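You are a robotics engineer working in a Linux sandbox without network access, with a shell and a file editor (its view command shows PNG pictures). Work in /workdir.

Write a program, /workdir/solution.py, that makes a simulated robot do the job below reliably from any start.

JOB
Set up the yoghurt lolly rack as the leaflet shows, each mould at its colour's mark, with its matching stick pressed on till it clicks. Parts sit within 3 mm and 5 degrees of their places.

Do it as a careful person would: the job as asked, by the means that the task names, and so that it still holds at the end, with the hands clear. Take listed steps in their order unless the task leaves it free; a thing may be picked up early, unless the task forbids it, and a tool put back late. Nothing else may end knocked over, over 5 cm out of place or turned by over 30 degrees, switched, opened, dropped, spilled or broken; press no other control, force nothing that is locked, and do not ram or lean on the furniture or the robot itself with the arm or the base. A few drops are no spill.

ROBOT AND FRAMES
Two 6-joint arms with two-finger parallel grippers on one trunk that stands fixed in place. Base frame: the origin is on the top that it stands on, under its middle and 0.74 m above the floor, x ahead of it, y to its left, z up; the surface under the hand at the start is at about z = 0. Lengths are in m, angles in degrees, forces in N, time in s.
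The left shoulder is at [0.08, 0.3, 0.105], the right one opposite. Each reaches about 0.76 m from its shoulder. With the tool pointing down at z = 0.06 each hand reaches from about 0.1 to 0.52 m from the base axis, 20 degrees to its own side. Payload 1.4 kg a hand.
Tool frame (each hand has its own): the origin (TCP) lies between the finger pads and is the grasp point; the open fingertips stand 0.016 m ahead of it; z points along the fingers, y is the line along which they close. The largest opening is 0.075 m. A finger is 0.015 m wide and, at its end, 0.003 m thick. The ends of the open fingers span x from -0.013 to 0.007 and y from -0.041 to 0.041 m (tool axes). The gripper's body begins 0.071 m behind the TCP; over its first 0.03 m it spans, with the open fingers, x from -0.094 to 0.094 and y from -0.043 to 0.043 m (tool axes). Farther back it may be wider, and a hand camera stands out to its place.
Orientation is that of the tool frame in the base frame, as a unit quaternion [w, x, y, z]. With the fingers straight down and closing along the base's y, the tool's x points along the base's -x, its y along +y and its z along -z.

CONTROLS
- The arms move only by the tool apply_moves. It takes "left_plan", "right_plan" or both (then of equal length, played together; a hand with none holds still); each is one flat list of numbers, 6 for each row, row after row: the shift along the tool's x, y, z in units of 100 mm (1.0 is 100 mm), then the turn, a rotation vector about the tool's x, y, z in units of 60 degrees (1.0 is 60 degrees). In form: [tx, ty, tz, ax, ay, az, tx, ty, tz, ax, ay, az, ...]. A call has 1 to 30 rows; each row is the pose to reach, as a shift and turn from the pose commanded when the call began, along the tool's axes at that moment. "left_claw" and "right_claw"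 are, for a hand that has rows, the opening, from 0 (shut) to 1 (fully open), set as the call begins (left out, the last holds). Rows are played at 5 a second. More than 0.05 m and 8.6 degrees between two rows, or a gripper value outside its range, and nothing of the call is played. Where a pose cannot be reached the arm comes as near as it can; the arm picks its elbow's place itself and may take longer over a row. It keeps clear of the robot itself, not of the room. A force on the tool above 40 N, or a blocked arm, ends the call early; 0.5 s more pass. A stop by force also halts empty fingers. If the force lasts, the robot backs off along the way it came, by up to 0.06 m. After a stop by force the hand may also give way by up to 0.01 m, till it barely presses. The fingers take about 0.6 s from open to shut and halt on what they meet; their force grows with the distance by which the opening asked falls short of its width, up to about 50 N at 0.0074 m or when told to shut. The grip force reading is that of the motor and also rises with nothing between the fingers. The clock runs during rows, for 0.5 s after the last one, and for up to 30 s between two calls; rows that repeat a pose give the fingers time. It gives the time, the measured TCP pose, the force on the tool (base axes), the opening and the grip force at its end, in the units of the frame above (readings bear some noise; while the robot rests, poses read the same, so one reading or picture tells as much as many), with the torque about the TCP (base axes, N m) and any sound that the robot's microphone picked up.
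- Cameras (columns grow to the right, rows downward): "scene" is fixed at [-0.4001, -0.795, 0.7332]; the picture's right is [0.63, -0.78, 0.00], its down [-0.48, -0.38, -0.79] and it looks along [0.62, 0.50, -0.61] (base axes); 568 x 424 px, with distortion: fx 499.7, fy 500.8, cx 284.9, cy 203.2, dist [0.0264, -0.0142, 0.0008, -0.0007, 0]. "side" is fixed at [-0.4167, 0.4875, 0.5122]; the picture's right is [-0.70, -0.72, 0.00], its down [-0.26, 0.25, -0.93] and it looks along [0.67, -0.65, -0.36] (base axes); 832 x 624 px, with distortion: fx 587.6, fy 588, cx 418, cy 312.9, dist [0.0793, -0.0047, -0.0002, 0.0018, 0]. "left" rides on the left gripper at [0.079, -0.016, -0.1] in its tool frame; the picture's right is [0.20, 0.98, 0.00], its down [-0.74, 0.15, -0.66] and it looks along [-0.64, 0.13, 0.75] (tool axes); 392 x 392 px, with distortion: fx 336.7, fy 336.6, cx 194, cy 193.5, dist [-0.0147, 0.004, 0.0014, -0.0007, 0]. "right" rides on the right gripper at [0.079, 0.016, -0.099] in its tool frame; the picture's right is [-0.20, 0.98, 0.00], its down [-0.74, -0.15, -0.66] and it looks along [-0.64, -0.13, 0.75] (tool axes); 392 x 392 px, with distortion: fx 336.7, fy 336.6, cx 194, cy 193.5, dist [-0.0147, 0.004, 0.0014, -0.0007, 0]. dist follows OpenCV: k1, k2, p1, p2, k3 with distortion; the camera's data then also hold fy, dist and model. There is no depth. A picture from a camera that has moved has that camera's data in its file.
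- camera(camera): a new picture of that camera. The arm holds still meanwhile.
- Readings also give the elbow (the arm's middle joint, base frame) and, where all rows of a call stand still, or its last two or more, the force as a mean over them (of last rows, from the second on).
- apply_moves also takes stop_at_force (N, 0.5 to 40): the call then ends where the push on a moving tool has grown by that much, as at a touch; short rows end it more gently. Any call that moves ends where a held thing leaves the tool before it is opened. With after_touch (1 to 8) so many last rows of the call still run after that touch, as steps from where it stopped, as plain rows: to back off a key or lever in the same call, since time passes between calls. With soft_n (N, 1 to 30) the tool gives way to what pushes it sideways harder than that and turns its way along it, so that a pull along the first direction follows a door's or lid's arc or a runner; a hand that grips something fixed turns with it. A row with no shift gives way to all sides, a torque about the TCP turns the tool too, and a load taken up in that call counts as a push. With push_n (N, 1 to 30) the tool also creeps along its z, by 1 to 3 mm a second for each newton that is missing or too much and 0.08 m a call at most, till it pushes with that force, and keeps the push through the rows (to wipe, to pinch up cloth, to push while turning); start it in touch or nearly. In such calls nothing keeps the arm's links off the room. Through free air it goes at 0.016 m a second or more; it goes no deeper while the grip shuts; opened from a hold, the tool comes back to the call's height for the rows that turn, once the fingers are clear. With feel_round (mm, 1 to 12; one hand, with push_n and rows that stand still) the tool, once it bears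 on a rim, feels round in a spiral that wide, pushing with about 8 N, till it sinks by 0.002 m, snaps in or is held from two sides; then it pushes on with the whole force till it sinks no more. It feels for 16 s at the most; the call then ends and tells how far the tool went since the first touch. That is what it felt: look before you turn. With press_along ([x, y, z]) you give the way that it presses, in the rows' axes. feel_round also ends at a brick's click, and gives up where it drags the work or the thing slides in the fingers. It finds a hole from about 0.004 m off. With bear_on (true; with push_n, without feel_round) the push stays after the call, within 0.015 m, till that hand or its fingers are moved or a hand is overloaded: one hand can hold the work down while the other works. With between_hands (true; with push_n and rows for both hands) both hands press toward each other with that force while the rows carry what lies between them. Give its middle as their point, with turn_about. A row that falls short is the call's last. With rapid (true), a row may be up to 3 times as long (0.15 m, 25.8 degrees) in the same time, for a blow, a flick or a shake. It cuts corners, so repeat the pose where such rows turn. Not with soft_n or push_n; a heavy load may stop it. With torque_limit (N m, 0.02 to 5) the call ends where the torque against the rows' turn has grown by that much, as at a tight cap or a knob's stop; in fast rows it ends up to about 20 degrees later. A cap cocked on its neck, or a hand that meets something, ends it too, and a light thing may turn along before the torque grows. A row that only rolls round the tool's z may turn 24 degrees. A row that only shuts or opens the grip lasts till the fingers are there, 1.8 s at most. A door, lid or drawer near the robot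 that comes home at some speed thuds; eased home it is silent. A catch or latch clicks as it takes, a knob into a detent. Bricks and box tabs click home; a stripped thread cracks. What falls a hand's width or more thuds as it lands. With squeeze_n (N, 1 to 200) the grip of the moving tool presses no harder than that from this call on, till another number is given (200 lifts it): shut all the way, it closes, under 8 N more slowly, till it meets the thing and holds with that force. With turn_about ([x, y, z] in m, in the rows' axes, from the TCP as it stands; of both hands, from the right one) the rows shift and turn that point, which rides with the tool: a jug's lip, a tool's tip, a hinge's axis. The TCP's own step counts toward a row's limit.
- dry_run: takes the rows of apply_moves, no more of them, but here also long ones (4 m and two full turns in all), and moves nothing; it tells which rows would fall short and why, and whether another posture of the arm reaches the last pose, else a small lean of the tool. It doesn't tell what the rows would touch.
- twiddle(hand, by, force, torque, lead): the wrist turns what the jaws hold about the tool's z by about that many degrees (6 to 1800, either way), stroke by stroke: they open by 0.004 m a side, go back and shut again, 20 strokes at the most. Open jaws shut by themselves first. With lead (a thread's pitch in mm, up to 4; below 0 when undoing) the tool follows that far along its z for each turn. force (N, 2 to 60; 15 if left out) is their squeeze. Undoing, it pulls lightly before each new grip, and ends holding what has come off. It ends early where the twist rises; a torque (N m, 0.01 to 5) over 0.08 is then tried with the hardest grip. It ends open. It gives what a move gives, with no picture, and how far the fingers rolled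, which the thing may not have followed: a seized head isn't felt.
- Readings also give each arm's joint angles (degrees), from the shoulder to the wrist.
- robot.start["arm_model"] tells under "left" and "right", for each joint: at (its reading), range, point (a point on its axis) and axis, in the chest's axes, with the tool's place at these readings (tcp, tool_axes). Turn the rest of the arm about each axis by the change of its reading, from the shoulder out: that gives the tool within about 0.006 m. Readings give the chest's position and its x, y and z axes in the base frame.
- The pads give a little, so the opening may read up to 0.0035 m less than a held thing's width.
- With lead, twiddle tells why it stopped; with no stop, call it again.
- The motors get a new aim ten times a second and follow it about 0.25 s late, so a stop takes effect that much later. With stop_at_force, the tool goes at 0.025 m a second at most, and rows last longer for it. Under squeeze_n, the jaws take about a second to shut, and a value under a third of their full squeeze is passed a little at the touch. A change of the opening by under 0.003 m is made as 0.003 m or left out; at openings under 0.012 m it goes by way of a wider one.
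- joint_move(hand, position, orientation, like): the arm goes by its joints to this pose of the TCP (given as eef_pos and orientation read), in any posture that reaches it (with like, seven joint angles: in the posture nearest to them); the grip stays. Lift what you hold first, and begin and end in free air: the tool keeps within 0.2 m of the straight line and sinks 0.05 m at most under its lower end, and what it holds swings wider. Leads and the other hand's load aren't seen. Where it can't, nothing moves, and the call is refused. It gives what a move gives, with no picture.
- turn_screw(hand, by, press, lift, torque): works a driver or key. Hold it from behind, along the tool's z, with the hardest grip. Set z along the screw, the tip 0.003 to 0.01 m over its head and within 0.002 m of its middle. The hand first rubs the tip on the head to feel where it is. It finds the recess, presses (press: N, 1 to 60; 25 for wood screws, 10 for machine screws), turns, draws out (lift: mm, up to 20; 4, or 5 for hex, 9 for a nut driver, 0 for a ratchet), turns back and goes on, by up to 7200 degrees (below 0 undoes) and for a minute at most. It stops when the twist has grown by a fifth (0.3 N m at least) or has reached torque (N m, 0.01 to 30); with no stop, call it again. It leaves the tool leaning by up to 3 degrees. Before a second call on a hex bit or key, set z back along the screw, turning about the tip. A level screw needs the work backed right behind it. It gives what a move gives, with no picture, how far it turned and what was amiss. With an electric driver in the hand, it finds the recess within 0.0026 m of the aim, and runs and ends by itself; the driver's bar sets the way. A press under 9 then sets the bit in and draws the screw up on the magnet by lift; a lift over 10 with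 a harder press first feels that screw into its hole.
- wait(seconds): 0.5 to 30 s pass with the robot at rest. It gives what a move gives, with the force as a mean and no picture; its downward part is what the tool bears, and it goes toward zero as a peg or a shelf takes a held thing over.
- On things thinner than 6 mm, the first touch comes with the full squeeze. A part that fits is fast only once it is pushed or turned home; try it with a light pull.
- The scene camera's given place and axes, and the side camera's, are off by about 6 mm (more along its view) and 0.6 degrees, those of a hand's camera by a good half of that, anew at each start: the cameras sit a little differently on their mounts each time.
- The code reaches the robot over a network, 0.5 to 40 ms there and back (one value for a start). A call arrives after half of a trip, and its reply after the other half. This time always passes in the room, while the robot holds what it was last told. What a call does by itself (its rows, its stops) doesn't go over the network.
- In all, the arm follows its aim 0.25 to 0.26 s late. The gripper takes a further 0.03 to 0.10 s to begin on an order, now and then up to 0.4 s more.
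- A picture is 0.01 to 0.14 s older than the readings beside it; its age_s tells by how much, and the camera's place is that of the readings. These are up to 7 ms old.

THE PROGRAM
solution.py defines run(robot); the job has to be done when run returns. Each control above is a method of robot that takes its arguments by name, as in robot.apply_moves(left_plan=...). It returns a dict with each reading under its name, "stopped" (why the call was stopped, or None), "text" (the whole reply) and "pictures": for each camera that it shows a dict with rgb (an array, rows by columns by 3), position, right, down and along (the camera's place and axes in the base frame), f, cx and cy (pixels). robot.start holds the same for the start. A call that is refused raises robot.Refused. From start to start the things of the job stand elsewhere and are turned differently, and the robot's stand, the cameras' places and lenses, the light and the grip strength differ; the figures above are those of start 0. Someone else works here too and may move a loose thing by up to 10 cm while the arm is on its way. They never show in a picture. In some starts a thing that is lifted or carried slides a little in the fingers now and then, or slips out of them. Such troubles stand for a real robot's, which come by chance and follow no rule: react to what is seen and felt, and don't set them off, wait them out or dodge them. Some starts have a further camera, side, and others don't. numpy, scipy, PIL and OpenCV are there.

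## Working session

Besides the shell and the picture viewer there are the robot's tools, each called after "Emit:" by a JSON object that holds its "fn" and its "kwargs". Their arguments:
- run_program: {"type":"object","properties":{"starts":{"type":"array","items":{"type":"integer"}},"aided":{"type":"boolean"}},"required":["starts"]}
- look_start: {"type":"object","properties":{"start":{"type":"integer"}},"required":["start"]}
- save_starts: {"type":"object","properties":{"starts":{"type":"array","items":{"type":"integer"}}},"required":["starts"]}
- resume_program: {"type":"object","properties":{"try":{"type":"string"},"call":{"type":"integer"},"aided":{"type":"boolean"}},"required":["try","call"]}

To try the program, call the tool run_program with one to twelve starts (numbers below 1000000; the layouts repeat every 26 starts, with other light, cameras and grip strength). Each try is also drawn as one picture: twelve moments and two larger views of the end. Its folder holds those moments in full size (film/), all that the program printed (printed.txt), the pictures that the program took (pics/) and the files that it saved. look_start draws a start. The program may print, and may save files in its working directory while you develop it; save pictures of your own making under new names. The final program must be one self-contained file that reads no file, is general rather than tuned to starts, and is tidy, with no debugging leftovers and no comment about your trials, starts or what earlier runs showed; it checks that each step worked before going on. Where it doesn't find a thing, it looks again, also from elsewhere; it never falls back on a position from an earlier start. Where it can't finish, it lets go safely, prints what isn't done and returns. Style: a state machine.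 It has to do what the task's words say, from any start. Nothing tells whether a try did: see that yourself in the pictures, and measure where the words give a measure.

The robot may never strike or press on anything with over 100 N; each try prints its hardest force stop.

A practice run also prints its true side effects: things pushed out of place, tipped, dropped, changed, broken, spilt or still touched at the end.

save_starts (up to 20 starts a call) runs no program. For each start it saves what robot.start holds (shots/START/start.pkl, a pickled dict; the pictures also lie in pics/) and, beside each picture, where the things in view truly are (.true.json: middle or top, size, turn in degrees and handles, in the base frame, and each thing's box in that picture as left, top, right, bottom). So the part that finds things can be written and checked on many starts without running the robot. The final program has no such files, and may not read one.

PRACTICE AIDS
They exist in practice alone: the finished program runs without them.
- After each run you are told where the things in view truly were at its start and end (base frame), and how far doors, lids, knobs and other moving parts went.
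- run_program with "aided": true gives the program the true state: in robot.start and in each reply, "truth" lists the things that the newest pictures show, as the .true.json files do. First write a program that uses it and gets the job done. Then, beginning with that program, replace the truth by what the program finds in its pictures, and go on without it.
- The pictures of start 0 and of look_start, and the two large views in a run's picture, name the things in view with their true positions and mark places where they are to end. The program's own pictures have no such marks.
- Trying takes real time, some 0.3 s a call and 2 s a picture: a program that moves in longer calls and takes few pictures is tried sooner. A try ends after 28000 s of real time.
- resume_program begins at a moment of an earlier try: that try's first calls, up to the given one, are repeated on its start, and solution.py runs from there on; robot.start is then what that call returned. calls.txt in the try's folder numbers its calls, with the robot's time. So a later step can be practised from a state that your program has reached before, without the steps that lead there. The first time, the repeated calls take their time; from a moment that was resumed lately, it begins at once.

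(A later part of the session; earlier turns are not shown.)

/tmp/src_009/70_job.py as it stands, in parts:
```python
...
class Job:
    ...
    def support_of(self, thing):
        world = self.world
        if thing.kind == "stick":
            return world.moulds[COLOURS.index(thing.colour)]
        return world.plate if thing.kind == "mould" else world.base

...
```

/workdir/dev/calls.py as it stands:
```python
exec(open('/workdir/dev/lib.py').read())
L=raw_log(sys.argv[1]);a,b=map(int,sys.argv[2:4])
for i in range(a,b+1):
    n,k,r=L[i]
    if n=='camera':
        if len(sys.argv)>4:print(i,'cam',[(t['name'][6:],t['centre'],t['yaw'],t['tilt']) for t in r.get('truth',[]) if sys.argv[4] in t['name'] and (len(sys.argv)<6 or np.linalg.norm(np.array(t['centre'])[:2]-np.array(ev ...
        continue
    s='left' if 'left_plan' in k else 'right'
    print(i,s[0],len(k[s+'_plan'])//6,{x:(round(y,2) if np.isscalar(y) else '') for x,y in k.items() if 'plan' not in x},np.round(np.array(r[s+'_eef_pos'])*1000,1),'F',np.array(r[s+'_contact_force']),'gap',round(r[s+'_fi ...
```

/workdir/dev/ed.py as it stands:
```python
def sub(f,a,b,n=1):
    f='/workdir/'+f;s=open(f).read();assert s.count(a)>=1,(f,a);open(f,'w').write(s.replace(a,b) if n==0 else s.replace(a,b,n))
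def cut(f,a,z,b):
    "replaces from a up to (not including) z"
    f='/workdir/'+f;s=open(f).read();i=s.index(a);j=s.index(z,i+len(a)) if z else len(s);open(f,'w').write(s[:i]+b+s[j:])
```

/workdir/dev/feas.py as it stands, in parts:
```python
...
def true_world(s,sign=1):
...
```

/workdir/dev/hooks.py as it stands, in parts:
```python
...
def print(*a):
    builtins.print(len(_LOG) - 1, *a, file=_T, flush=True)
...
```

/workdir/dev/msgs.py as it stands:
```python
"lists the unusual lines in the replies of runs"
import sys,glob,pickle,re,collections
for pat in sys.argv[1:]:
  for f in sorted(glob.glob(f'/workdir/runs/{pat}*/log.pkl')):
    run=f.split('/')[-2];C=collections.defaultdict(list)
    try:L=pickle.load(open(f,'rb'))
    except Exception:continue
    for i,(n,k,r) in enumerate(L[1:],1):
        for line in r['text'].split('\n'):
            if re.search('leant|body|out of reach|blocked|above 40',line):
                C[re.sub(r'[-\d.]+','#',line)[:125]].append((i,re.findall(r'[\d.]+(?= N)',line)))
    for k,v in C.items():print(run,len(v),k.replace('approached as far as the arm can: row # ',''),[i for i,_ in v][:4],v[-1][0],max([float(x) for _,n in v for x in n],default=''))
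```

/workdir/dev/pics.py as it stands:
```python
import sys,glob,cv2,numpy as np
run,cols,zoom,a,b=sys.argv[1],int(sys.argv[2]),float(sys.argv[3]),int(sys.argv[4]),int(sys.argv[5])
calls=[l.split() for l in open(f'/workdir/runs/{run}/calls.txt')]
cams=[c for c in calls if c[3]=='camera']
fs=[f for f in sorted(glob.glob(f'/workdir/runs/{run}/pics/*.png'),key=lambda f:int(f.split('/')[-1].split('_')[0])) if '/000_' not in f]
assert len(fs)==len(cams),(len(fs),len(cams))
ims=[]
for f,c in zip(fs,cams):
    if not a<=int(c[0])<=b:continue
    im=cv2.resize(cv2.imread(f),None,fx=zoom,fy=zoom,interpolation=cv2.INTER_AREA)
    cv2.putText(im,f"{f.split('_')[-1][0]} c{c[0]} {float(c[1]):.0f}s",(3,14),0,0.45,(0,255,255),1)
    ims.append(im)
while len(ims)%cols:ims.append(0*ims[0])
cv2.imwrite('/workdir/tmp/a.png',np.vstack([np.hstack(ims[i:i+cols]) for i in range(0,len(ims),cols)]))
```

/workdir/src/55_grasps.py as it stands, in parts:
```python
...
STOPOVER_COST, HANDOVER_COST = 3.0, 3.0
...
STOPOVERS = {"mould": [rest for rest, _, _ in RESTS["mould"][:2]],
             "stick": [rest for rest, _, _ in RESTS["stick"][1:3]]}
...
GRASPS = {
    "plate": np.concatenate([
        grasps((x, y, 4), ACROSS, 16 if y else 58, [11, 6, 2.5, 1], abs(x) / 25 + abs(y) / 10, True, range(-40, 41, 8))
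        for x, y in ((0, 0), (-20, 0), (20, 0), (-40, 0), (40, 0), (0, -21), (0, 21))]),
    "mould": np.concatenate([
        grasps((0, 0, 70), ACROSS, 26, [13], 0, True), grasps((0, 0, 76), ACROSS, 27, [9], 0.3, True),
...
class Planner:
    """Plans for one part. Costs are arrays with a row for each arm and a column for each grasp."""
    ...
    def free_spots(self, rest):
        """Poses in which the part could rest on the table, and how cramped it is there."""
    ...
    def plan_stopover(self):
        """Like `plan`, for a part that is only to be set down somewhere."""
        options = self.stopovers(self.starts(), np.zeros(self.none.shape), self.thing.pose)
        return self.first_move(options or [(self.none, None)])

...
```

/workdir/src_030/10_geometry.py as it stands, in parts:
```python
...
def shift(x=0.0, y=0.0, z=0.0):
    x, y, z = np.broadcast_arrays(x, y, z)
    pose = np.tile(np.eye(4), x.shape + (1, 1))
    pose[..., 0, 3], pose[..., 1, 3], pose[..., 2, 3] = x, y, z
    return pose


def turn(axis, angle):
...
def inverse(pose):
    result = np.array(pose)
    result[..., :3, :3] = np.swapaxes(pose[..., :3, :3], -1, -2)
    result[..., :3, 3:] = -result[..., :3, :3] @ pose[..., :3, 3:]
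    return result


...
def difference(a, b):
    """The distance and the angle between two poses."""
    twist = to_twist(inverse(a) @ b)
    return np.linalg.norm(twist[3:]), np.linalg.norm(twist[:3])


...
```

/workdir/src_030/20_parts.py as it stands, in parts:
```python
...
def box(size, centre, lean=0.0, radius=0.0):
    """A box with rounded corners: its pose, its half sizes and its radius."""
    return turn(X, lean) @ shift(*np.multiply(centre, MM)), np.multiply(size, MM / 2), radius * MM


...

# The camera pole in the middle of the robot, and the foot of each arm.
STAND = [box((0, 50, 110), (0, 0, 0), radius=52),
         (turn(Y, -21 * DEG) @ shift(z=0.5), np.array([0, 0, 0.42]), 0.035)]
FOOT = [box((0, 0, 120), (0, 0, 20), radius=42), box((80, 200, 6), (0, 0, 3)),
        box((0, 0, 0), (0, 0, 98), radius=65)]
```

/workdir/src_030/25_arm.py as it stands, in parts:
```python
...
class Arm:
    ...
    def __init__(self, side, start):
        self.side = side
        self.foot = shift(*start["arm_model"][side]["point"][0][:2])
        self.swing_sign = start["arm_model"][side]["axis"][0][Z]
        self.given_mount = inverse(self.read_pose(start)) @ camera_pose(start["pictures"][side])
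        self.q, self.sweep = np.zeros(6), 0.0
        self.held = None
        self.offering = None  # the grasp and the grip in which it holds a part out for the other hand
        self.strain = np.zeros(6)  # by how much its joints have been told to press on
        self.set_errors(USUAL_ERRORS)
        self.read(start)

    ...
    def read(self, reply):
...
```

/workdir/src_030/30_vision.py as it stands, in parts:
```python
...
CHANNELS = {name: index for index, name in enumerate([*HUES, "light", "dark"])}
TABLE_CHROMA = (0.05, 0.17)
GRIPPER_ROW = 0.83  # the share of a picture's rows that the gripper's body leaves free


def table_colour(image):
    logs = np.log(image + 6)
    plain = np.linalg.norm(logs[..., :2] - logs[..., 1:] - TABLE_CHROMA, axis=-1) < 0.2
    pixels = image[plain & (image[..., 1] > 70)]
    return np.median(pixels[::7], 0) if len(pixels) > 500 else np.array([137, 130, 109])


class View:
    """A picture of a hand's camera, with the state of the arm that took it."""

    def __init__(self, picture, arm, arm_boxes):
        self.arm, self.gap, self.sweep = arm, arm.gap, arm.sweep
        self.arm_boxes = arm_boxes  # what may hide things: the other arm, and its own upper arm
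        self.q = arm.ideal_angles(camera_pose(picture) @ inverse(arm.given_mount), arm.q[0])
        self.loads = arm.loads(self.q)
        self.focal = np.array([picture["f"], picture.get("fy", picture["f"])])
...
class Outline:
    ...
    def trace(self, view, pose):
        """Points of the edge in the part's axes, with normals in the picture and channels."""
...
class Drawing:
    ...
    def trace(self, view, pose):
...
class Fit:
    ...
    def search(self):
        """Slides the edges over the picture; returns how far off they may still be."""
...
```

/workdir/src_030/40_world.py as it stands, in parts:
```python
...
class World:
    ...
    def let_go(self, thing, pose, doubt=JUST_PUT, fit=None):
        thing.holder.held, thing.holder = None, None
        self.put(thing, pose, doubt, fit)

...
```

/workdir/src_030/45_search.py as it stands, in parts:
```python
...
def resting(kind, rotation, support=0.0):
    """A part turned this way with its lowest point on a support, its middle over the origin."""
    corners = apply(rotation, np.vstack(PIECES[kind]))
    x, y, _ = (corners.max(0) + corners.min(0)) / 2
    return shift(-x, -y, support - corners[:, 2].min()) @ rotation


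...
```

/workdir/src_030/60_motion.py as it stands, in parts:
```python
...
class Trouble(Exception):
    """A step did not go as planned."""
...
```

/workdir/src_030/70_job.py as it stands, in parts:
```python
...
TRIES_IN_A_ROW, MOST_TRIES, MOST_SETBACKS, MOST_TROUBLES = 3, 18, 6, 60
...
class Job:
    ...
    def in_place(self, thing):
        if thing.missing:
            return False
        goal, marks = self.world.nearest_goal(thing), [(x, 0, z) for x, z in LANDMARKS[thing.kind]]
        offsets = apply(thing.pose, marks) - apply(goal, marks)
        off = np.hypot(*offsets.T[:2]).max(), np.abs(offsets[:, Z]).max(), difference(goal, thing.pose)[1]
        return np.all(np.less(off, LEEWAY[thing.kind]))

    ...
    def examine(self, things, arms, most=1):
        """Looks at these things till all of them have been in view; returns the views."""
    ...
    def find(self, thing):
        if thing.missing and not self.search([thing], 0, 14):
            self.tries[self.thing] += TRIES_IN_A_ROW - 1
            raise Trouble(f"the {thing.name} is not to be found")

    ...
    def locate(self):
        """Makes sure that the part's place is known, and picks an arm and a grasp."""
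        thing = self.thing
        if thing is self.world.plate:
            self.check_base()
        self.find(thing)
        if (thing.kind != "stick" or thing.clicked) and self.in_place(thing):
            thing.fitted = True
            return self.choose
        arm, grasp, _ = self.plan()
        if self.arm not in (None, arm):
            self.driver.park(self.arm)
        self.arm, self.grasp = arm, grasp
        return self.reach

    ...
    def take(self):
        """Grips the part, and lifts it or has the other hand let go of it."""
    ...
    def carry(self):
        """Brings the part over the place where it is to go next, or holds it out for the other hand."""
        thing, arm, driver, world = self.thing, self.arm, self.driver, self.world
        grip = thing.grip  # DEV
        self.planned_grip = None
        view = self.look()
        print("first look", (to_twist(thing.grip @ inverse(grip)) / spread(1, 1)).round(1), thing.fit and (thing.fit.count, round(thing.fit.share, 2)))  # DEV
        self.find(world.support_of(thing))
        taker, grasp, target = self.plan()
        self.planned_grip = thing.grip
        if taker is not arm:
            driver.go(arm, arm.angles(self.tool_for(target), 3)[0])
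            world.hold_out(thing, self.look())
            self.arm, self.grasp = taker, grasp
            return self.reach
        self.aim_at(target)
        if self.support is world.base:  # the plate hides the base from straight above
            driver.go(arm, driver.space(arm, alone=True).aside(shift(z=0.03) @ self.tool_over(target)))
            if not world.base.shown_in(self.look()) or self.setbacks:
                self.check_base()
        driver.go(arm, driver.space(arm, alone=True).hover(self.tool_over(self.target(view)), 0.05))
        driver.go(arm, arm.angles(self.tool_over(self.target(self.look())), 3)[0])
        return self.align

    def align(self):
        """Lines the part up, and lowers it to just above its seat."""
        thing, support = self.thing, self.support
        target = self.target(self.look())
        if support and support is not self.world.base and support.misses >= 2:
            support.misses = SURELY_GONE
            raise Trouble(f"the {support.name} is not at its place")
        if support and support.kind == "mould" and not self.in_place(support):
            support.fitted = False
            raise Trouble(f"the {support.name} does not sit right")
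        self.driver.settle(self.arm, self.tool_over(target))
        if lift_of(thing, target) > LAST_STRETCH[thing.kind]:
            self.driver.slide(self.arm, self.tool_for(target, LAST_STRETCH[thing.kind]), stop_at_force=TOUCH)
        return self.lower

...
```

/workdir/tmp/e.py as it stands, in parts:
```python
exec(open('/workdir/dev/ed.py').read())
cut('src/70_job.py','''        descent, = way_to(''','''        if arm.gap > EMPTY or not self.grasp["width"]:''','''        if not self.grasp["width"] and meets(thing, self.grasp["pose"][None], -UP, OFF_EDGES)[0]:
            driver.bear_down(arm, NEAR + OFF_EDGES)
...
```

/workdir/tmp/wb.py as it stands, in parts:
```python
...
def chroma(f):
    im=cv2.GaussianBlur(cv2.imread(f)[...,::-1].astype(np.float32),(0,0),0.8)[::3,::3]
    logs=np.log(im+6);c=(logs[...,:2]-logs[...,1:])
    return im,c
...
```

```bash
cd /workdir && cat src/55_grasps.py; sed -n 1,62p src/40_world.py; cat feas.sh
```

```text
# --------------------------------------------------------------------------
# Grasps, and plans that bring a part to its goal: straight there, or with a
# new grasp after a stopover on the table or in the other hand.
# --------------------------------------------------------------------------

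APPROACH = 30 * MM  # the straight way in to a grasp, and out of it
OPEN_BY, RELEASE_BY = 14 * MM, 7 * MM
STOPOVER_COST, HANDOVER_COST = 3.0, 3.0
SKEWS = [0] + [6] * 3 + [12] * 8 + [18] * 24  # degrees, for the rounds of a search for a pick
INSERTION = {"plate": 24 * MM, "mould": 59 * MM, "stick": 61 * MM}
TIPPING = {"plate": 0, "mould": 6 * DEG, "stick": 14 * DEG}  # at the most, before it goes in
STOPOVERS = {"mould": [rest for rest, _, _ in RESTS["mould"][:2]],
             "stick": [rest for rest, _, _ in RESTS["stick"][1:3]]}
ACROSS, ALONG, UPRIGHT = shift(), turn(Z, np.pi / 2), turn(X, np.pi / 2)  # how the jaws close

# The tool's pose in a part's axes, the width between the pads, a cost, whether the grasp
# is fit to put the part into the rack, and how askew the jaws come at it for want of room.
GRASP = np.dtype([("pose", float, (4, 4)), ("width", float), ("cost", float), ("exact", bool),
                  ("skew", float, (4, 4))])


def grasps(point, jaws, width, depths, cost, exact=False, leans=None):
    """Grasps at a point, which lies so deep behind the fingertips, at many leans."""
    leans = leans or (range(-120, 121, 6) if exact else range(-180, 180, 8))
    return np.array([
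        (shift(*np.multiply(point, MM)) @ jaws @ turn(Z, flip) @ turn(Y, np.pi + lean * DEG)
         @ shift(z=(depth - 16) * MM), width * MM, cost + (depths[0] - depth) / 20, exact, shift())
        for depth in depths for flip in (0, np.pi) for lean in leans], GRASP)


GRASPS = {
    "plate": np.concatenate([
        grasps((x, y, 4), ACROSS, 16 if y else 58, [11, 6, 2.5, 1], abs(x) / 25 + abs(y) / 10, True, range(-40, 41, 8))
        for x, y in ((0, 0), (-20, 0), (20, 0), (-40, 0), (40, 0), (0, -21), (0, 21))]),
    "mould": np.concatenate([
        grasps((0, 0, 70), ACROSS, 26, [13], 0, True), grasps((0, 0, 76), ACROSS, 27, [9], 0.3, True),
        grasps((0, 0, 70), ALONG, 47, [13], 0, True), grasps((0, 0, 76), ALONG, 48, [9], 0.3, True),
        grasps((0, 0, 45), ALONG, 43, [9], 0.7), grasps((0, 0, 45), ACROSS, 24, [13], 0.7),
        grasps((0, 0, 18), ALONG, 40, [7], 0.7), grasps((0, 0, 18), ACROSS, 21, [13], 0.7)]),
    "stick": np.concatenate([
        grasps((0, 0, 24), ACROSS, 8, [13], 0, True), grasps((0, 0, 29), ACROSS, 8, [7], 0.4, True),
        grasps((0, 0, 24), ALONG, 21, [13], 0, True), grasps((0, 0, 28), ALONG, 21, [10, 6], 0.3, True),
        grasps((0, 0, 34), ACROSS, 8, [6], 1.2, True), grasps((0, 0, 34), ALONG, 21, [6], 1.2, True),
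        grasps((0, 0, 1.8), ALONG, 55.6, [10, 5], 1), grasps((0, 0, -32), ACROSS, 3.4, [13], 0.2),
        grasps((0, 0, -24), ALONG, 12, [9, 5], 0.8), grasps((0, 0, -42), ALONG, 12, [8], 1.2),
        *[grasps((x, 0, -1.4), UPRIGHT, 10, [3], 2) for x in (-18, 18)]]),
}


def meeting_poses(count=2500):
    """Poses in the air between the arms, turned every way."""
    random = np.random.default_rng(0)
    spots = random.uniform((0.22, -0.12, 0.19), (0.38, 0.12, 0.3), (count, 3))
    yaw, roll = random.uniform(-np.pi, np.pi, (2, count))
    return shift(*spots.T) @ turn(Z, yaw) @ turn(X, np.arccos(random.uniform(-1, 1, count))) @ turn(Z, roll)


MEETINGS = meeting_poses()


def load_of(thing, grip):
    balls = BALLS[thing.kind]
    return np.c_[apply(grip, balls[:, :3]), balls[:, 3]]


def lift_of(thing, pose):
    """How far a part has to rise straight up before it is free."""
    return INSERTION[thing.kind] if pose[Z, Z] > 0.7 else 12 * MM


def tipped(arm, tools, thing, pose):
    """Leans the tool about the lower end of a part in this pose, if the wrist cannot bend enough to hold it upright."""
    x, y, z = apply(pose, (0, 0, BALLS[thing.kind][:, Z].min()))
    end = flat(x, y, np.arctan2(y - arm.foot[Y, 3], x - arm.foot[X, 3]), z)
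    excess = arm.angles(tools, 1)[0][..., 3] - UPPER_LIMITS[3] + 1 * DEG
    return end @ turn(Y, -np.clip(3 * excess, 0, TIPPING[thing.kind])) @ inverse(end) @ tools


def crowding(first, second):
    """What it costs for two hands to be this near each other, for each pair of their poses."""
    a, b = (apply(poses, ROUGH_HAND[:, :3]).reshape(-1, 3).astype(np.float32) for poses in (first, second))
    apart = np.sqrt(np.abs((a ** 2).sum(1)[:, None] + (b ** 2).sum(1) - 2 * a @ b.T))
    apart = apart.reshape(len(first), len(ROUGH_HAND), len(second), len(ROUGH_HAND))
    radii = ROUGH_HAND[:, 3].astype(np.float32)
    room = ((apart - radii[:, None, None]).min(1) - radii).min(2)
    return np.where(room > 2 * MM, 3 * ramp(room, 18 * MM, 2 * MM), np.inf)


def cheapest(options):
    return min(options, key=lambda option: option[0].min())


class Planner:
    """Plans for one part. Costs are arrays with a row for each arm and a column for each grasp."""

    def __init__(self, world, thing, failures=(), choice=None):
        self.world, self.thing, self.grasps = world, thing, GRASPS[thing.kind].copy() if choice is None else choice
        if thing.holder:
            self.grasps = np.append(self.grasps, thing.grasp)
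            self.grasps["pose"][-1] = inverse(thing.grip)
            self.grasps["width"][-1] = np.clip(thing.grasp["width"], thing.holder.gap, thing.holder.gap + 5 * MM)
        self.none = np.full((len(world.arms), len(self.grasps)), np.inf)
        self.random = np.random.default_rng(len(failures))
        self.fees = np.tile(self.grasps["cost"], (len(world.arms), 1))
        for arm, pose in failures:  # grasps like one that has failed give way to others
            likeness = (self.grasps["pose"][:, :3, :3] * pose[:3, :3]).sum((1, 2))
            self.fees[world.arms.index(arm)] += 1.2 * ramp(likeness, 1 + 2 * np.cos(15 * DEG), 3)

    def costs(self, pose, stroke, opening, before, skews=shift(), more=(), tipping=False, touching=False):
        """Adds what it costs to take each grasp at this pose and move by the stroke; infinite if it cannot be done.

        The open hand keeps clear of the part itself, unless it may be touching.
        """
        costs, poses = self.none.copy(), pose @ self.grasps["pose"] @ skews
        more = [*more, *([] if touching else self.thing.boxes(pose, FINE_BOXES))]
        for arm, row, earlier in zip(self.world.arms, costs, before):
            chosen = np.flatnonzero(np.isfinite(earlier) & arm.angles(poses, 0)[1])
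            tools = poses[chosen]
            tools = np.stack([tools, tools @ shift(z=-APPROACH / 2), tools @ shift(z=-APPROACH),
                              shift(*stroke / 2) @ tools, shift(*stroke) @ tools], 1)
            if tipping:
                tools[:, -1] = tipped(arm, tools[:, -1], self.thing, shift(*stroke) @ pose)
            q, possible = arm.angles(tools, 1)
            possible = possible.all(1) & (np.abs(q - q[:, :1]).max((1, 2)) < 1)
            widths = self.grasps["width"][chosen]
            for width in np.unique(widths[possible]):
                these = possible & (widths == width)
                entering = Space(self.world, arm, min(width + opening, OPEN), but=[self.thing], more=more, alone=True)
                leaving = Space(self.world, arm, width, but=[self.thing], alone=True)
                room = np.minimum(entering.clearance(q[these, :3].reshape(-1, 6)).reshape(-1, 3).min(1),
                                  leaving.clearance(q[these, 3:].reshape(-1, 6)).reshape(-1, 2).min(1))
                fold = beside_upper_arm(arm.chain(q[these], LINKS), HAND_EXTREMES).min(1)
                row[chosen[these]] = (np.where(room > 1 * MM, 2 * ramp(room, 3.5 * MM, 1 * MM), np.inf)
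                                      + 1.5 * ramp(slack(q[these]).min(1), 8 * DEG, 0)
                                      + 6 * ramp(fold, 76 * MM, 52 * MM))
        return costs + before

    def picks(self, pose, before, **options):
        return self.costs(pose, lift_of(self.thing, pose) * UP, OPEN_BY, before, **options)

    def obstructed(self, goal):
        """Whether a stray part lies where this one has to go in."""
        balls = np.vstack([load_of(self.thing, shift(z=height) @ goal) for height in (0, 0.03, 0.06)])
        strays = [other for other in self.world.moulds + self.world.sticks
                  if other is not self.thing and not other.missing and not other.fitted]
        return any((Boxes(stray.boxes()).distances(balls[:, :3]) < balls[:, 3] - 3 * MM).any() for stray in strays)

    def placings(self, goal):
        if self.obstructed(goal):
            return self.none
        leans = np.arccos(np.clip(-self.grasps["pose"][:, Z, Z], -1, 1))
        downward = -(self.grasps["pose"] @ self.world.arms[0].mount)[:, Z, Z]  # of the camera's view
        costs = (leans / (50 * DEG)) ** 2 + 1.5 * ramp(downward, 0.5, 0.05)
        before = np.where(self.grasps["exact"], costs, self.none)
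        return self.costs(goal, INSERTION[self.thing.kind] * UP, RELEASE_BY, before, tipping=True)

    def passes(self, onward):
        """What it should cost to go on from each grasp, if the other hand takes the part over."""
        costs, poses = self.none.copy(), self.grasps["pose"]
        for row, later in zip(costs, (onward + self.fees)[::-1] if self.thing.colour else ()):
            chosen = np.flatnonzero(later < later.min() + 2.5)
            chosen = chosen[::len(chosen) // 120 + 1]
            row[:] = (crowding(poses, poses[chosen]) + later[chosen]).min(1, initial=np.inf)
        return costs + HANDOVER_COST

    def starts(self):
        """The grasps in which the part can leave where it is."""
        best = self.none.copy()
        if self.thing.holder:
            best[self.world.arms.index(self.thing.holder), -1] = 0
        for degrees in SKEWS:
            if best.min() < 1 + degrees / 4:
                break
            angles = self.random.normal(size=(2, len(self.grasps))) * degrees * DEG
            skews = turn(X, angles[0]) @ turn(Z, angles[1])
            costs = self.picks(self.thing.pose, self.fees + np.hypot(*angles) / (6 * DEG), skews=skews)
            better = costs.min(0) < best.min(0)
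            best[:, better], self.grasps["skew"][better] = costs[:, better], skews[better]
        return best

    def bounds(self, poses, costs):
        """A quick lower bound on the cost of using any of the grasps at each of the poses."""
        best = np.full(len(poses), np.inf)
        heights = apply(poses[0] @ self.grasps["pose"], HAND_EXTREMES[:, :3])[..., 2] - HAND_EXTREMES[:, 3]
        for arm, row in zip(self.world.arms, np.where(heights.min(1) > 2 * MM, costs, np.inf)):
            chosen = np.argsort(row)[:min(np.isfinite(row).sum(), 40)]
            _, possible = arm.angles(shift(z=0.02) @ poses[:, None] @ self.grasps["pose"][chosen], 0)
            best = np.minimum(best, np.where(possible, row[chosen], np.inf).min(1, initial=np.inf))
        return best

    def free_spots(self, rest):
        """Poses in which the part could rest on the table, and how cramped it is there."""
        world = self.world
        spots = grid(world.leaflet.pose, (-0.6, 0.6), (-0.5, 0.1), 0.035)
        spots = spots[(spots[:, 0] > 0.08) & world.within_reach(spots, 0.52)]
        room = Boxes(world.boxes([self.thing])).distances(np.c_[spots, np.full(len(spots), 0.01)]).min(0)
        least = 0.055 if rest[Z, Z] > 0.9 else 0.07
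        spots, room = spots[room > least], room[room > least]
        angles = np.arange(0, 360, 20) * DEG
        poses = flat(spots[:, :1], spots[:, 1:], angles) @ rest
        return poses.reshape(-1, 4, 4), np.repeat(ramp(room, least + 0.05, least), len(angles))

    def stopovers(self, starts, onward, goal):
        """Options to set the part down on the table, and to take it anew."""
        onward, options, held = onward + self.fees, [], bool(self.thing.holder)
        limit = onward.min() + 4 * STOPOVER_COST
        for rest, flip in itertools.product(STOPOVERS[self.thing.kind], (shift(), HALF_TURN)):
            poses, cramped = self.free_spots(rest @ flip)
            detours = cramped + np.linalg.norm(poses[:, :3, 3] - goal[:3, 3], axis=1) + STOPOVER_COST
            bounds = self.bounds(poses, starts) + detours + np.minimum(self.bounds(poses, onward), limit)
            for index in np.argsort(bounds + 2 * self.random.random(len(poses)))[:30]:
                costs = self.picks(poses[index], starts, touching=held) if np.isfinite(bounds[index]) else self.none
                if np.isfinite(costs).any():
                    later = min(self.picks(poses[index], onward).min(), limit)
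                    options.append((costs + detours[index] + later, poses[index]))
            if options:
                break
        return options

    def handovers(self, onward):
        """Options for the other hand to take the held part."""
        thing, giver = self.thing, self.thing.holder
        q, _ = giver.angles(MEETINGS @ inverse(thing.grip))
        chosen = np.flatnonzero(slack(q) > 10 * DEG)
        space = Space(self.world, giver, giver.gap, load_of(thing, thing.grip), alone=True)
        chosen = chosen[space.clearance(q[chosen]) > 25 * MM]
        before = onward + self.fees + HANDOVER_COST + crowding(self.grasps["pose"][-1:], self.grasps["pose"])
        before[self.world.arms.index(giver)] = np.inf
        before[before > before.min() + 2.5] = np.inf
        efforts = travel(q[chosen], giver.q) + self.random.random(len(chosen))
        order = chosen[np.argsort(self.bounds(MEETINGS[chosen], before) + efforts)[:60]] if len(chosen) else ()
        options = ((self.costs(MEETINGS[at], 0 * UP, OPEN_BY, before, more=giver.boxes(q[at])), MEETINGS[at])
                   for at in order)
        return itertools.islice((option for option in options if np.isfinite(option[0]).any()), 6)

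    def plan_stopover(self):
        """Like `plan`, for a part that is only to be set down somewhere."""
        options = self.stopovers(self.starts(), np.zeros(self.none.shape), self.thing.pose)
        return self.first_move(options or [(self.none, None)])

    def first_move(self, options):
        costs, pose = cheapest(options)
        arm, grasp = np.unravel_index(costs.argmin(), costs.shape)
        return costs.min(), self.world.arms[arm], self.grasps[grasp], pose

    def plan(self, goals, setbacks=0):
        """The next move of the cheapest plan: its cost, the arm, the grasp and where the part goes.

        The more setbacks there have been, the sooner the part is set down for a new grasp.
        """
        starts, placings = self.starts(), [self.placings(goal) for goal in goals]
        options = [(starts + costs, goal) for costs, goal in zip(placings, goals)]
        finals = np.min(placings, 0)
        passes = self.passes(finals)
        passes = np.minimum(passes, self.passes(passes))
        if not self.thing.holder:
            options.append((starts + passes, None))
        elif (starts + passes).min() < (starts + finals).min():
            options += self.handovers(np.minimum(finals, passes))
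        options = [(costs + setbacks ** 2, pose) for costs, pose in options]
        if self.thing.colour and cheapest(options)[0].min() > starts.min() + STOPOVER_COST + 1.5:
            options += self.stopovers(starts, np.minimum(finals, passes), goals[0])
        return self.first_move(options)


# --------------------------------------------------------------------------
# What is known of the room. The arms' errors and the places of the things are
# adjusted together, so that they explain all pictures taken so far.
# --------------------------------------------------------------------------

LEVEL = spread((0.1, 0.1, 30), (50, 50, 0.2))  # how well a resting place is known, in room axes
ROUGHLY_LEVEL = spread((4, 4, 30), (50, 50, 2))
PICTURE_NOISE = spread(0.12, 0.4)  # of an arm's pose, beyond its modelled errors
FIT_NOISE = spread(0.12, 0.15)
NUDGE = spread(0.5, 0.8)  # what a thing may have moved by unnoticed
JUST_PUT = spread((2, 2, 3), (2, 2, 3))
PUSHED = spread((4, 4, 6), (6, 6, 4))
# How well a grip is known, in the tool's axes: once seen, just taken, and after a slip.
HOLDS = (spread(0.15, 0.15), spread((0.8, 1.5, 0.8), (0.8, 0.5, 0.8)), spread((5, 10, 5), (6, 1, 7)))
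ROUGH_AIM = 0.7 * DEG
PICTURES_KEPT = 18
SURELY_GONE = 3  # misses


class Place:
    """Where a thing rests for a while. Its twists are in room axes, about its origin."""

    def __init__(self, pose, doubt):
        self.pose, self.first_guess, self.doubt = pose, pose, doubt
        self.columns = None

    def drift(self):
        turned = to_twist(self.pose @ inverse(self.first_guess))[:3]
        return np.r_[turned, self.pose[:3, 3] - self.first_guess[:3, 3]]


class Thing:
    def __init__(self, kind, colour=None):
        self.kind, self.colour = kind, colour
        self.name = f"{colour} {kind}" if colour else kind
        self.model = model_of(kind, colour)
        self.place = None  # while it rests somewhere known
        self.holder = self.grasp = None  # while it is held: the arm, and the grasp that it took
        self.grip = None  # its pose in the tool's axes
        self.fit = None  # the latest good one
        self.misses = 0  # how many pictures in a row should have shown it, and did not
        self.fitted = False  # it sits where it belongs
        self.clicked = False  # a stick has snapped onto its mould

    @property
    def pose(self):
        return self.holder.pose() @ self.grip if self.holder else self.place.pose

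    @property
    def lost(self):
        return self.misses >= (SURELY_GONE if self.fitted else 1)

    @property
    def missing(self):
        return not self.holder and (self.lost or not self.place)

    def shown_in(self, view):
        return self.fit is not None and self.fit.view is view

    def seen_in(self, view):
cd /workdir; (python dev/feas.py $(seq 0 2 25) > tmp/f0.txt 2>&1 &  python dev/feas.py $(seq 1 2 25) > tmp/f1.txt 2>&1; wait); cat tmp/f0.txt tmp/f1.txt | sort -n
```

```bash
cd /workdir && python - <<'EOF'
import glob,re
n=0
for f in sorted(glob.glob('/workdir/runs/0[23]*_start*/trace.txt')):
    if f<'/workdir/runs/023':continue
    L=open(f).read().splitlines()
    for i,l in enumerate(L):
        if 'mould rests' in l and any('mould down' in x for x in L[i-5:i]):
            n+=1
            if l.split()[-2]=='False':print(f[14:26],[x for x in L[i-5:i] if 'down' in x][-1],'|',l.split('rests')[1],[x[4:] for x in L[i-3:i] if 'follow' in x or 'found' in x])
        if 'sit right' in l or 'not at its place' in l or re.search(r"inspect \['",l):print(f[14:26],l[:200])
print(n)
EOF
```

```text
023_start40/ 225 brown mould down [-0.4 -0.2  0.3  1.5 -0.5 -1.1] |  [ 0.4  0.7 -0.9  2.7 -0.7 -3.8] False False False []
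026_start56/ 104 blue mould down [ 1.5  2.5  0.1 -0.4  0.7  3.4] |  [ 2.5  3.6 -1.  -3.4  2.3  5.2] False False False []
027_start106 275 blue mould down [ 0.2 -2.5  0.6 -1.2 -1.6 10.2] |  [ 3.9 -1.7 -0.4  1.6  0.4  7.3] False False False []
027_start116 200 brown mould down [-0.1 -0.1  0.1  1.  -0.  -1.2] |  [-1.9  0.5 -0.6  1.8 -3.6 -3.8] False False False []
028_start107 194 brown mould down [-0.2 -0.8 -0.   4.1 -1.  -1.1] |  [-0.7  0.1  0.8  2.9 -1.9 -4. ] False False False []
031_start129 297 yellow mould down [-0.   0.5 -0.7  1.1 -0.4  0.8] |  [-0.4 -0.3  0.  -0.5  1.4 -6.2] False False False []
187
```

```bash
cd /workdir && python dev/calls.py 031_start129 78 110 | cut -c1-160; awk '$1>=72 && $1<=112' runs/031_start129/trace.txt | grep -v "> " | cut -c1-150; python dev/msgs.py 031 | cut -c1-200 | head; python dev/pics.py 031_start129 6 0.66 76 112
```

```text
78 l 4 {} [  37.9 -140.6   51.8] F [-0.5 -1.6  0.7] gap 54.1  
80 l 3 {} [  41.1 -142.5   38.5] F [ 0.   1.6 -0.7] gap 54.1  
81 l 2 {} [  41.3 -144.8   38.9] F [-0.5  1.9  0.3] gap 54.1  
82 l 2 {} [  41.1 -144.1   37.8] F [-0.1  1.2  1.1] gap 54.1  
83 l 3 {'stop_at_force': 10} [  42.7 -144.3   32.7] F [ 0.7 -0.1  0.8] gap 54.1  
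84 l 2 {'squeeze_n': 200, 'left_claw': 0.72} [  42.7 -144.3   32.7] F [ 0.2  1.5 -0.2] gap 54.1  
85 l 5 {} [  35.4 -139.6   58.9] F [-0.7 -0.8 -0.5] gap 54.1  
86 l 4 {} [  36.  -139.   114.6] F [ 0.3  0.7 -0.6] gap 54.1  
87 l 2 {'squeeze_n': 200, 'left_claw': 0.72} [  36.  -139.1  114.6] F [-0.2  1.1 -0.5] gap 54.1  
88 l 3 {} [  37.9 -139.6  123. ] F [-0.8 -4.1  1.5] gap 54.1  
90 l 4 {} [  37.6 -141.3   51.6] F [-0.5 -1.3  0.2] gap 54.1  
92 l 3 {} [  41.6 -143.7   39. ] F [-0.6 -0.3  0.5] gap 54.1  
93 l 2 {} [  42.2 -144.1   37.7] F [-0.7 -0.9  0.7] gap 54.1  
94 l 3 {'stop_at_force': 10} [  43.2 -144.4   33.4] F [-0.5 -0.7  0.6] gap 54.1  
95 l 2 {'squeeze_n': 200, 'left_claw': 0.72} [  43.2 -144.3   33.4] F [-0.5 -0.6  0.1] gap 54.1  
96 l 5 {} [  35.1 -138.8   59.3] F [-0.1 -0.3 -0.3] gap 54.1  
97 l 6 {} [  36.7 -137.2  152.8] F [-0.2  2.1 -0.7] gap 54.1  
98 l 2 {'squeeze_n': 200, 'left_claw': 0.83} [  36.6 -136.8  152.2] F [-0.1 -1.1  0.4] gap 61.9  
99 l 6 {} [   3.  -115.3   78. ] F [0.2 0.4 0.6] gap 61.9  
101 l 9 {} [   1.8 -114.9   56. ] F [-1.4 -0.2  0.5] gap 61.9  
103 l 3 {} [  -1.4 -114.6   40.5] F [0.1 0.  0.5] gap 61.9  
104 l 3 {'stop_at_force': 10} [  -3.1 -113.8   25.5] F [-0.2  0.1  0.4] gap 61.9  
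105 l 2 {'squeeze_n': 20, 'left_claw': 0.0} [  -2.7 -113.6   25.1] F [ 0.2 -0.4  0.3] gap 46.9  
106 l 3 {} [  -2.6 -113.6   35.6] F [-0.2 -1.3 -0.2] gap 46.9  
107 l 4 {} [  -0.2 -115.7   91. ] F [ 0.4  2.7 -1. ] gap 46.9  
109 l 27 {} [252.4 326.7  83.8] F [ 0.3 -0.2 -0.6] gap 46.9  
72 plate rests [ 0.4  0.1  0.  -0.6  0.1  0.5] False True False
72 plan 5.7 left [ 0.  8. 21.] [-0.  -0.9 -0.4] 40 skew 0 True
77 tight way True [24.31007043 10.51587021]
83 take: the hand met something on its way to the yellow mould
86 plan 6.5 left [ 0.  8. 21.] [-0.  -0.9 -0.4] 40 skew 0 True
89 tight way True [19.23054621 10.51589665]
94 take: the hand met something on its way to the yellow mould
97 plan 6.5 left [ 0.  7. 76.] [-0. -1. -0.] 48 skew 0 [ 0.42 -0.05  0.02]
98 tight way True [16.66969764  9.28150846]
100 tight way True [9.68444558 6.93543195]
105 yellow mould taken [-0.   0.   0.2 -0.7  0.  -0.4] gap 46.9 True
108 first look [ 0.1 -0.3 -0.2 -0.8 -0.  -0. ] (np.int64(143), np.float64(0.88))
108 plan 5.9 left [-0.  7. 77.] [-0. -1.  0.] 48 skew 0 [0.3  0.26 0.02]
108 tight way True [14.81574101 30.        ]
031_start129 2 left hand out of reach, (row #: the arm would meet the robot's body; short by # m and [83, 94] 94 
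031_start129 1 right hand out of reach, (row #: joint # at its end (# is at the shoulder); short by  [340] 340 
031_start140 1 right hand out of reach, (row #: joint # at its end (# is at the shoulder); short by  [15] 15 
```

View /workdir/tmp/a.png

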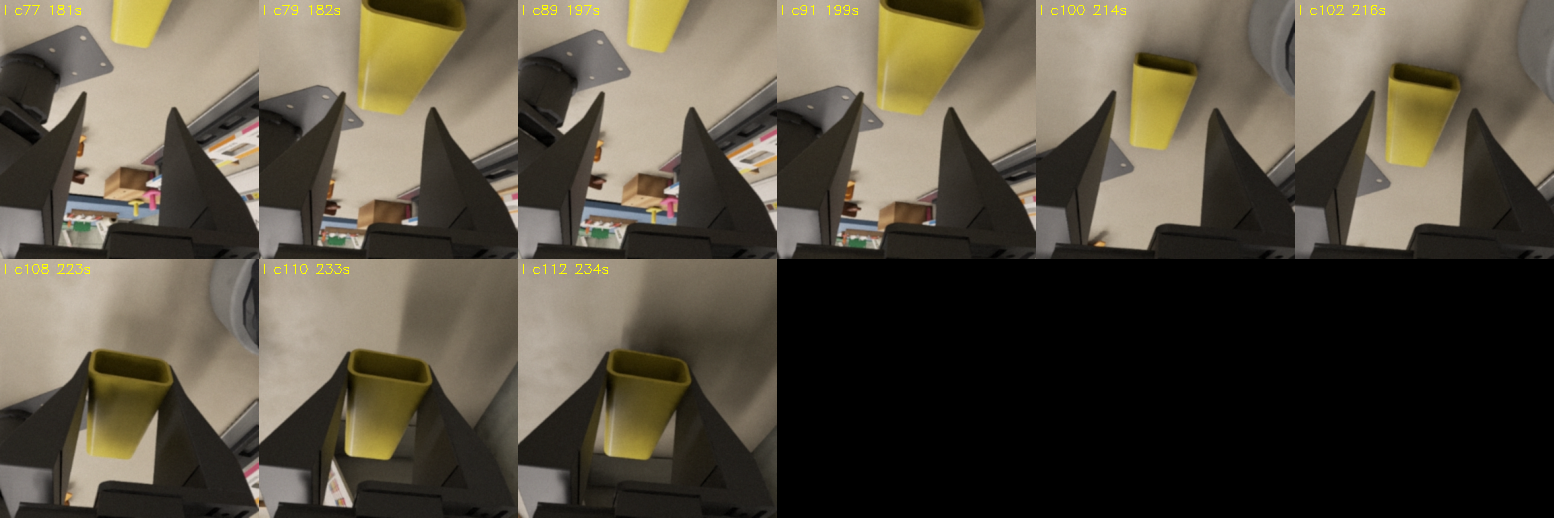

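```bash
cd /workdir && grep -n "table_colour\|TABLE_CHROMA" -r src dev | cut -c1-100; python - <<'EOF'
exec(open('/workdir/dev/ed.py').read())
sub('src/20_parts.py','''# The camera pole in the middle of the robot, and the foot of each arm.''','''# The camera pole in the middle of the robot, and the foot of each arm with the room above its flange.''')
sub('src/20_parts.py','box((80, 200, 6), (0, 0, 3))','box((78, 206, 60), (0, 0, 30))')
sub('src/25_arm.py','''        self.held = None
''','''        self.tints = []  # the prevailing colour of each picture that its camera has taken
        self.held = None
''')
sub('src/30_vision.py','''TABLE_CHROMA = (0.05, 0.17)
''','')
cut('src/30_vision.py','def table_colour(image):','class View:','''def chroma(colours):
    return np.diff(np.log(colours + 6))


def table_colour(image, tints):
    """The table's colour in a picture: near the tint that prevails in all of its camera's, to which it adds its own."""
    pixels = image.reshape(-1, 3)[::7]
    tints.append(np.median(pixels[pixels[:, 1] >= 0.6 * np.percentile(pixels[:, 1], 70)], 0))
    usual = np.median(tints, 0)
    plain = (np.linalg.norm(chroma(pixels) - chroma(usual), axis=1) < 0.2) & (pixels[:, 1] > 0.6 * usual[1])
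    return np.median(pixels[plain], 0) if plain.sum() > 70 else usual


''')
sub('src/30_vision.py','table_colour(image)\n','table_colour(image, self.arm.tints)\n')
sub('src/70_job.py','''        off = np.hypot(*offsets.T[:2]).max(), np.abs(offsets[:, Z]).max(), difference(goal, thing.pose)[1]
''','''        rise = max(offsets[:, Z].max(), -offsets[:, Z].min() / 3)  # a part cannot truly sink into its seat
        off = np.hypot(*offsets.T[:2]).max(), rise, difference(goal, thing.pose)[1]
''')
sub('src/70_job.py','''        if support and support.kind == "mould" and not self.in_place(support):
            support.fitted = False
            raise Trouble(f"the {support.name} does not sit right")
''','''        if support and support.kind == "mould" and not self.in_place(support):
            raise Trouble(f"the {support.name} does not seem to sit right")
''')
sub('src/70_job.py','''        self.find(world.support_of(thing))
        taker,''','''        support = world.support_of(thing)
        self.find(support)
        if support.kind == "mould" and not self.in_place(support):
            self.examine([support], [arm])
            support.fitted = self.in_place(support)
        taker,''')
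sub('src/70_job.py','''        self.find(thing)
        if (thing.kind != "stick"''','''        elif self.tries[thing] > TRIES_IN_A_ROW and not thing.missing:
            self.examine([thing], self.world.arms)
        self.find(thing)
        if (thing.kind != "stick"''')
EOF
sed -n '/^def chroma/,/^class View/p' src/30_vision.py; cat dev/feas.py; cat tmp/t12.py; cat tmp/f0.txt tmp/f1.txt | sort -n | cut -c1-170 | head -30
```

```text
src/30_vision.py:11:TABLE_CHROMA = (0.05, 0.17)
src/30_vision.py:15:def table_colour(image):
src/30_vision.py:17:    plain = np.linalg.norm(logs[..., :2] - logs[..., 1:] - TABLE_CHROMA, axis=-1
src/30_vision.py:52:        image /= table_colour(image)
dev/hue2.py:10:        image=cv2.GaussianBlur(v.image,(0,0),.5);image/=table_colour(image)
dev/hue.py:10:        image=cv2.GaussianBlur(v.image,(0,0),.5);image/=table_colour(image)
dev/feat.py:4:    w,v=world_at(L,S[c]);th=[t for t in w.things if t.name==name][0];print(table_colou
dev/t9.py:15:        tint=chroma(v.image);k=(np.linalg.norm(tint-TABLE_CHROMA,axis=-1)<.2)&(v.image[
dev/col2.py:8:        s=S[c];w,v=world_at(L,s);im=cv2.GaussianBlur(v.image,(0,0),.5);im/=table_colou
def chroma(colours):
    return np.diff(np.log(colours + 6))


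def table_colour(image, tints):
    """The table's colour in a picture: near the tint that prevails in all of its camera's, to which it adds its own."""
    pixels = image.reshape(-1, 3)[::7]
    tints.append(np.median(pixels[pixels[:, 1] >= 0.6 * np.percentile(pixels[:, 1], 70)], 0))
    usual = np.median(tints, 0)
    plain = (np.linalg.norm(chroma(pixels) - chroma(usual), axis=1) < 0.2) & (pixels[:, 1] > 0.6 * usual[1])
    return np.median(pixels[plain], 0) if plain.sum() > 70 else usual


class View:
exec(open('/workdir/dev/lib.py').read())
def true_world(s,sign=1):
    w=World(start_of(s));T=true_things(s);ms=list(w.moulds);ss=list(w.sticks);rng=np.random.default_rng(s+100*sign+1000);rng.shuffle(ms);rng.shuffle(ss)
    for t in T:
        n=t['name'];x,y,z=t['centre']
        th={'rack base':w.base,'slotted plate':w.plate,'stick block':w.block,'leaflet':w.leaflet,'plate rest':w.rest}.get(n) or (ms if n=='lolly mould' else ss).pop()
        p=true_pose(t)
        if p is None:p=flat(x,y,t['yaw']*DEG+(sign<0)*np.pi)@resting(th.kind,turn(X,(t['tilt'] if th.kind=='stick' else 92.6)*DEG))
        w.put(th,p,LEVEL)
    if not w.rest.place:w.put(w.rest,shift(z=-.014)@w.plate.pose,LEVEL)
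    return w
def goals_of(w,th):
    if th.kind=='plate':
        g=w.base.pose@shift(z=PLATE_ON_POSTS);return [g if g[:3,0]@w.leaflet.pose[:3,0]>0 else g@HALF_TURN]
    k=COLOURS.index(th.colour);g=w.plate.pose@shift((k-2)*PITCH,0,POCKET_FLOOR-PLATE_ON_POSTS+(MOULD_HEIGHT if th.kind=='stick' else 0));return [g,g@HALF_TURN]
if __name__=='__main__':
  for s in map(int,sys.argv[1:]):
    w=true_world(s);out=[];t0=time.time()
    for group in([w.plate],w.moulds,w.sticks):
        todo=list(group);fails=0;n={}
        if group is w.sticks:todo.sort(key=lambda t:(t.pose[2,2]>.9))
        while todo and fails<len(todo):
            th=todo[0];G=goals_of(w,th);origin=th.pose
            cost,arm,g,to=Planner(w,th).plan(G);n[th]=n.get(th,0)+1
            if not np.isfinite(cost) or n[th]>4:todo.append(todo.pop(0));fails+=1;continue
            sk=difference(shift(),g['skew'])[1]/DEG
            o=f"{th.kind[0]}{'' if th.pose[2,2]>.9 else '_'}{cost:.0f}"+(f'[{sk:.0f}]' if sk>0 else '');fails=0;pose=th.pose@g['pose']
            for k in range(5):
                o+=arm.side[0].upper();w.take(th,arm,g,inverse(g['pose']));arm.q=arm.angles(pose)[0];arm.gap=g['width']
                cost,taker,g,to=Planner(w,th).plan(G)
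                if not np.isfinite(cost):o+='!';to=origin
                w.let_go(th,to)
                if taker is arm or not np.isfinite(cost):break
                arm=taker;pose=to@g['pose']
            home=any(np.allclose(to,x) for x in G);lean=np.arccos(np.clip(-g['pose'][2,2],-1,1))/DEG
            out.append(o+(('/%d'%lean if lean>25 else '') if home else '>'))
            if home:todo.pop(0);th.fitted=True
        for th in todo:
            out+=[f'FAIL({th.kind} {th.pose[:3,3].round(2)} up{th.pose[2,2]:.1f})']
    print(s,'%.0fs'%(time.time()-t0),' '.join(o for o in out if not(len(o)==3 and o[1] in '012')),flush=True)
exec(open('/workdir/dev/lib.py').read())
w=rebuild(sys.argv[1],int(sys.argv[2]));th=next(t for t in w.things if t.name==sys.argv[3])
for t in w.sticks:t.clicked=t.fitted
c,a,g,p=Planner(w,th).plan(w.goals(th));print(c,a.side,p)
0 {}
1 {}
2 {}
3 {}
4 {}
5 {}
6 {}
7 {}
8 {}
9 {}
10 {'blue stick': [2, 3, 9, 11, 17, 21, 24, 28], 'blue mould': [11, 21]}
11 {}
12 {}
13 {}
14 {}
15 {}
16 {}
17 {}
18 {}
19 {}
20 {}
21 {}
22 {}
23 {}
24 {}
25 {}
```

```bash
cd /workdir && python - <<'EOF'
exec(open('/workdir/dev/ed.py').read())
sub('src/70_job.py','''        if support.kind == "mould" and not self.in_place(support):
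            self.examine([support], [arm])
            support.fitted = self.in_place(support)
''','''        if support.kind == "mould" and not (support.fitted and self.in_place(support)):
            self.examine([support], [arm])
            support.fitted = self.in_place(support)
''')
sub('src/55_grasps.py','''ACROSS, ALONG, UPRIGHT =''','''SLANTS = (55 * DEG, 125 * DEG)  # a held part that cannot be laid flat is set on its end like this, and left to lie down
ACROSS, ALONG, UPRIGHT =''')
sub('src/55_grasps.py','''        for rest, flip in itertools.product(STOPOVERS[self.thing.kind], (shift(), HALF_TURN)):
            poses, cramped = self.free_spots(rest @ flip)
            detours = cramped + np.linalg.norm(poses[:, :3, 3] - goal[:3, 3], axis=1) + STOPOVER_COST
''','''        rests = [(rest, STOPOVER_COST) for rest in STOPOVERS[self.thing.kind]]
        rests += [(resting(self.thing.kind, turn(X, slant)), 4 * STOPOVER_COST) for slant in SLANTS if held]
        for (rest, price), flip in itertools.product(rests, (shift(), HALF_TURN)):
            poses, cramped = self.free_spots(rest @ flip)
            detours = cramped + np.linalg.norm(poses[:, :3, 3] - goal[:3, 3], axis=1) + price
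''')
EOF
cat > tmp/t20.py <<'EOF'
exec(open('/workdir/dev/feas.py').read().split("if __name__")[0])
rng=np.random.default_rng(0)
for s in(10,25,11,3):
    w=true_world(s);out=[]
    for k in range(14):
        th=(w.sticks if k<10 else w.moulds)[k%5];G=GRASPS[th.kind];G=G[G['exact']&(G['pose'][:,2,2]<-.7)] if k<6 else G
        g=G[rng.integers(len(G))];arm=w.arms[k%2];o=th.pose
        w.take(th,arm,g,inverse(g['pose']));arm.q=HOME;arm.gap=g['width'];t=time.time()
        c,a,_,to=Planner(w,th).plan_stopover();out.append(f"{th.kind[0]}{g['width']/MM:.0f}:"+('NONE' if to is None else '%d'%(np.arccos(to[2,2])/DEG))+'(%.0fs)'%(time.time()-t));w.let_go(th,o)
    print(s,*out)
EOF
python tmp/t20.py; sh feas.sh | cut -c1-200
```

```text
10 s8:54(3s) s21:74(3s) s21:74(3s) s8:54(3s) s21:54(5s) s8:54(4s) s8:54(3s) s8:54(5s) s21:54(4s) s12:90(3s) m24:0(2s) m21:NONE(2s) m43:0(2s) m43:125(2s)
25 s21:54(2s) s8:54(2s) s21:74(1s) s21:54(3s) s21:74(1s) s21:74(4s) s21:74(4s) s12:90(3s) s12:54(2s) s8:NONE(1s) m48:0(1s) m40:92(2s) m43:92(3s) m26:0(1s)
11 s8:54(1s) s8:54(3s) s8:54(1s) s8:54(3s) s8:54(1s) s21:74(2s) s8:NONE(1s) s56:74(3s) s8:54(1s) s21:54(2s) m43:125(3s) m48:92(2s) m48:0(1s) m26:0(2s)
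3 s8:54(2s) s8:54(2s) s8:54(2s) s21:54(3s) s21:54(2s) s21:74(3s) s21:74(4s) s3:125(3s) s12:74(2s) s21:74(4s) m48:0(1s) m21:125(2s) m40:125(2s) m21:NONE(1s)
0 28s s_4RL s_5R> s_2R/29 s_5R> s_2R/29
1 48s m5L> s_4R> s_1L s_5R> s_2R/29 s_7RL/54
2 15s s_3R/54 s_5R> s_2R/29 s_3R/54
3 33s s_5R> s_2R/29 s_5R> s_2R/29 s8[21]R/66 s12[24]RLR s3R/54
4 21s s_3R/72 s_8[13]LR s_1R/48 s5R> s_2L/29 s1R/35
5 15s s_3R/54 s_5R> s_2R/29
6 11s m2L/36 s_4RL s_4RL
7 34s m4R> s_5[5]RL s_4RL s_5R> s_2R/29 s_6R> s_2R/29
8 25s s_3R/54 s_9R> s_2R/36 s_7RLR
9 23s s_8[7]L> s_2L/29 s_4RL s_3L/59 s5L> s_1L/29
10 43s m_6RL/29 s_5RL s_4R> s_1R/29 s_5RL/29 s_13R> s_8LR
11 26s m2L/36 s_13[33]R> s_2R/29 s_2R/53 s2R/42 FAIL(stick [ 0.69 -0.51  0.02] up0.0)
12 30s m2R/29 m5L> s_4R/48 s_5R> s_2R/29 s_5R> s_2R/29
13 39s s_10[19]R> s_2R/29 s_5R> s_2R/29 s_5R> s_2R/29 s2R/42 s7RLR
14 29s s_4RL s_5R> s_2R/29 s_8RL/54
15 15s s_4RL s_5RL
16 23s s_4RL s_5RL s_5R> s_2L/29
17 24s m5R> s_4RL s_5R> s_2R/29
18 25s s_4RL s_6R> s_2L/36 s_4RL
19 32s m4R> s_5RL s_3R/54 s_6R> s_2R/29 s_6RLR
20 38s s_5R> s_2R/29 s_8RLR s_7RLR
21 21s m2R/36 m4R> s_3R/48 s_5RL s_4RL s8[19]L/59
22 26s m1L/29 m5L> s_4RL s_5R> s_1L/42
23 16s m3R/54 s_4RL/29 s_5R> s_2R/29
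24 19s m2R/29 s_5RL/29 s_5RL/35 s_5R> s_2R/29
25 18s m_4LR m2R/36 s_3R/59 s_7[12]R/78 s_5R> s_2R/29 s2R/42
```

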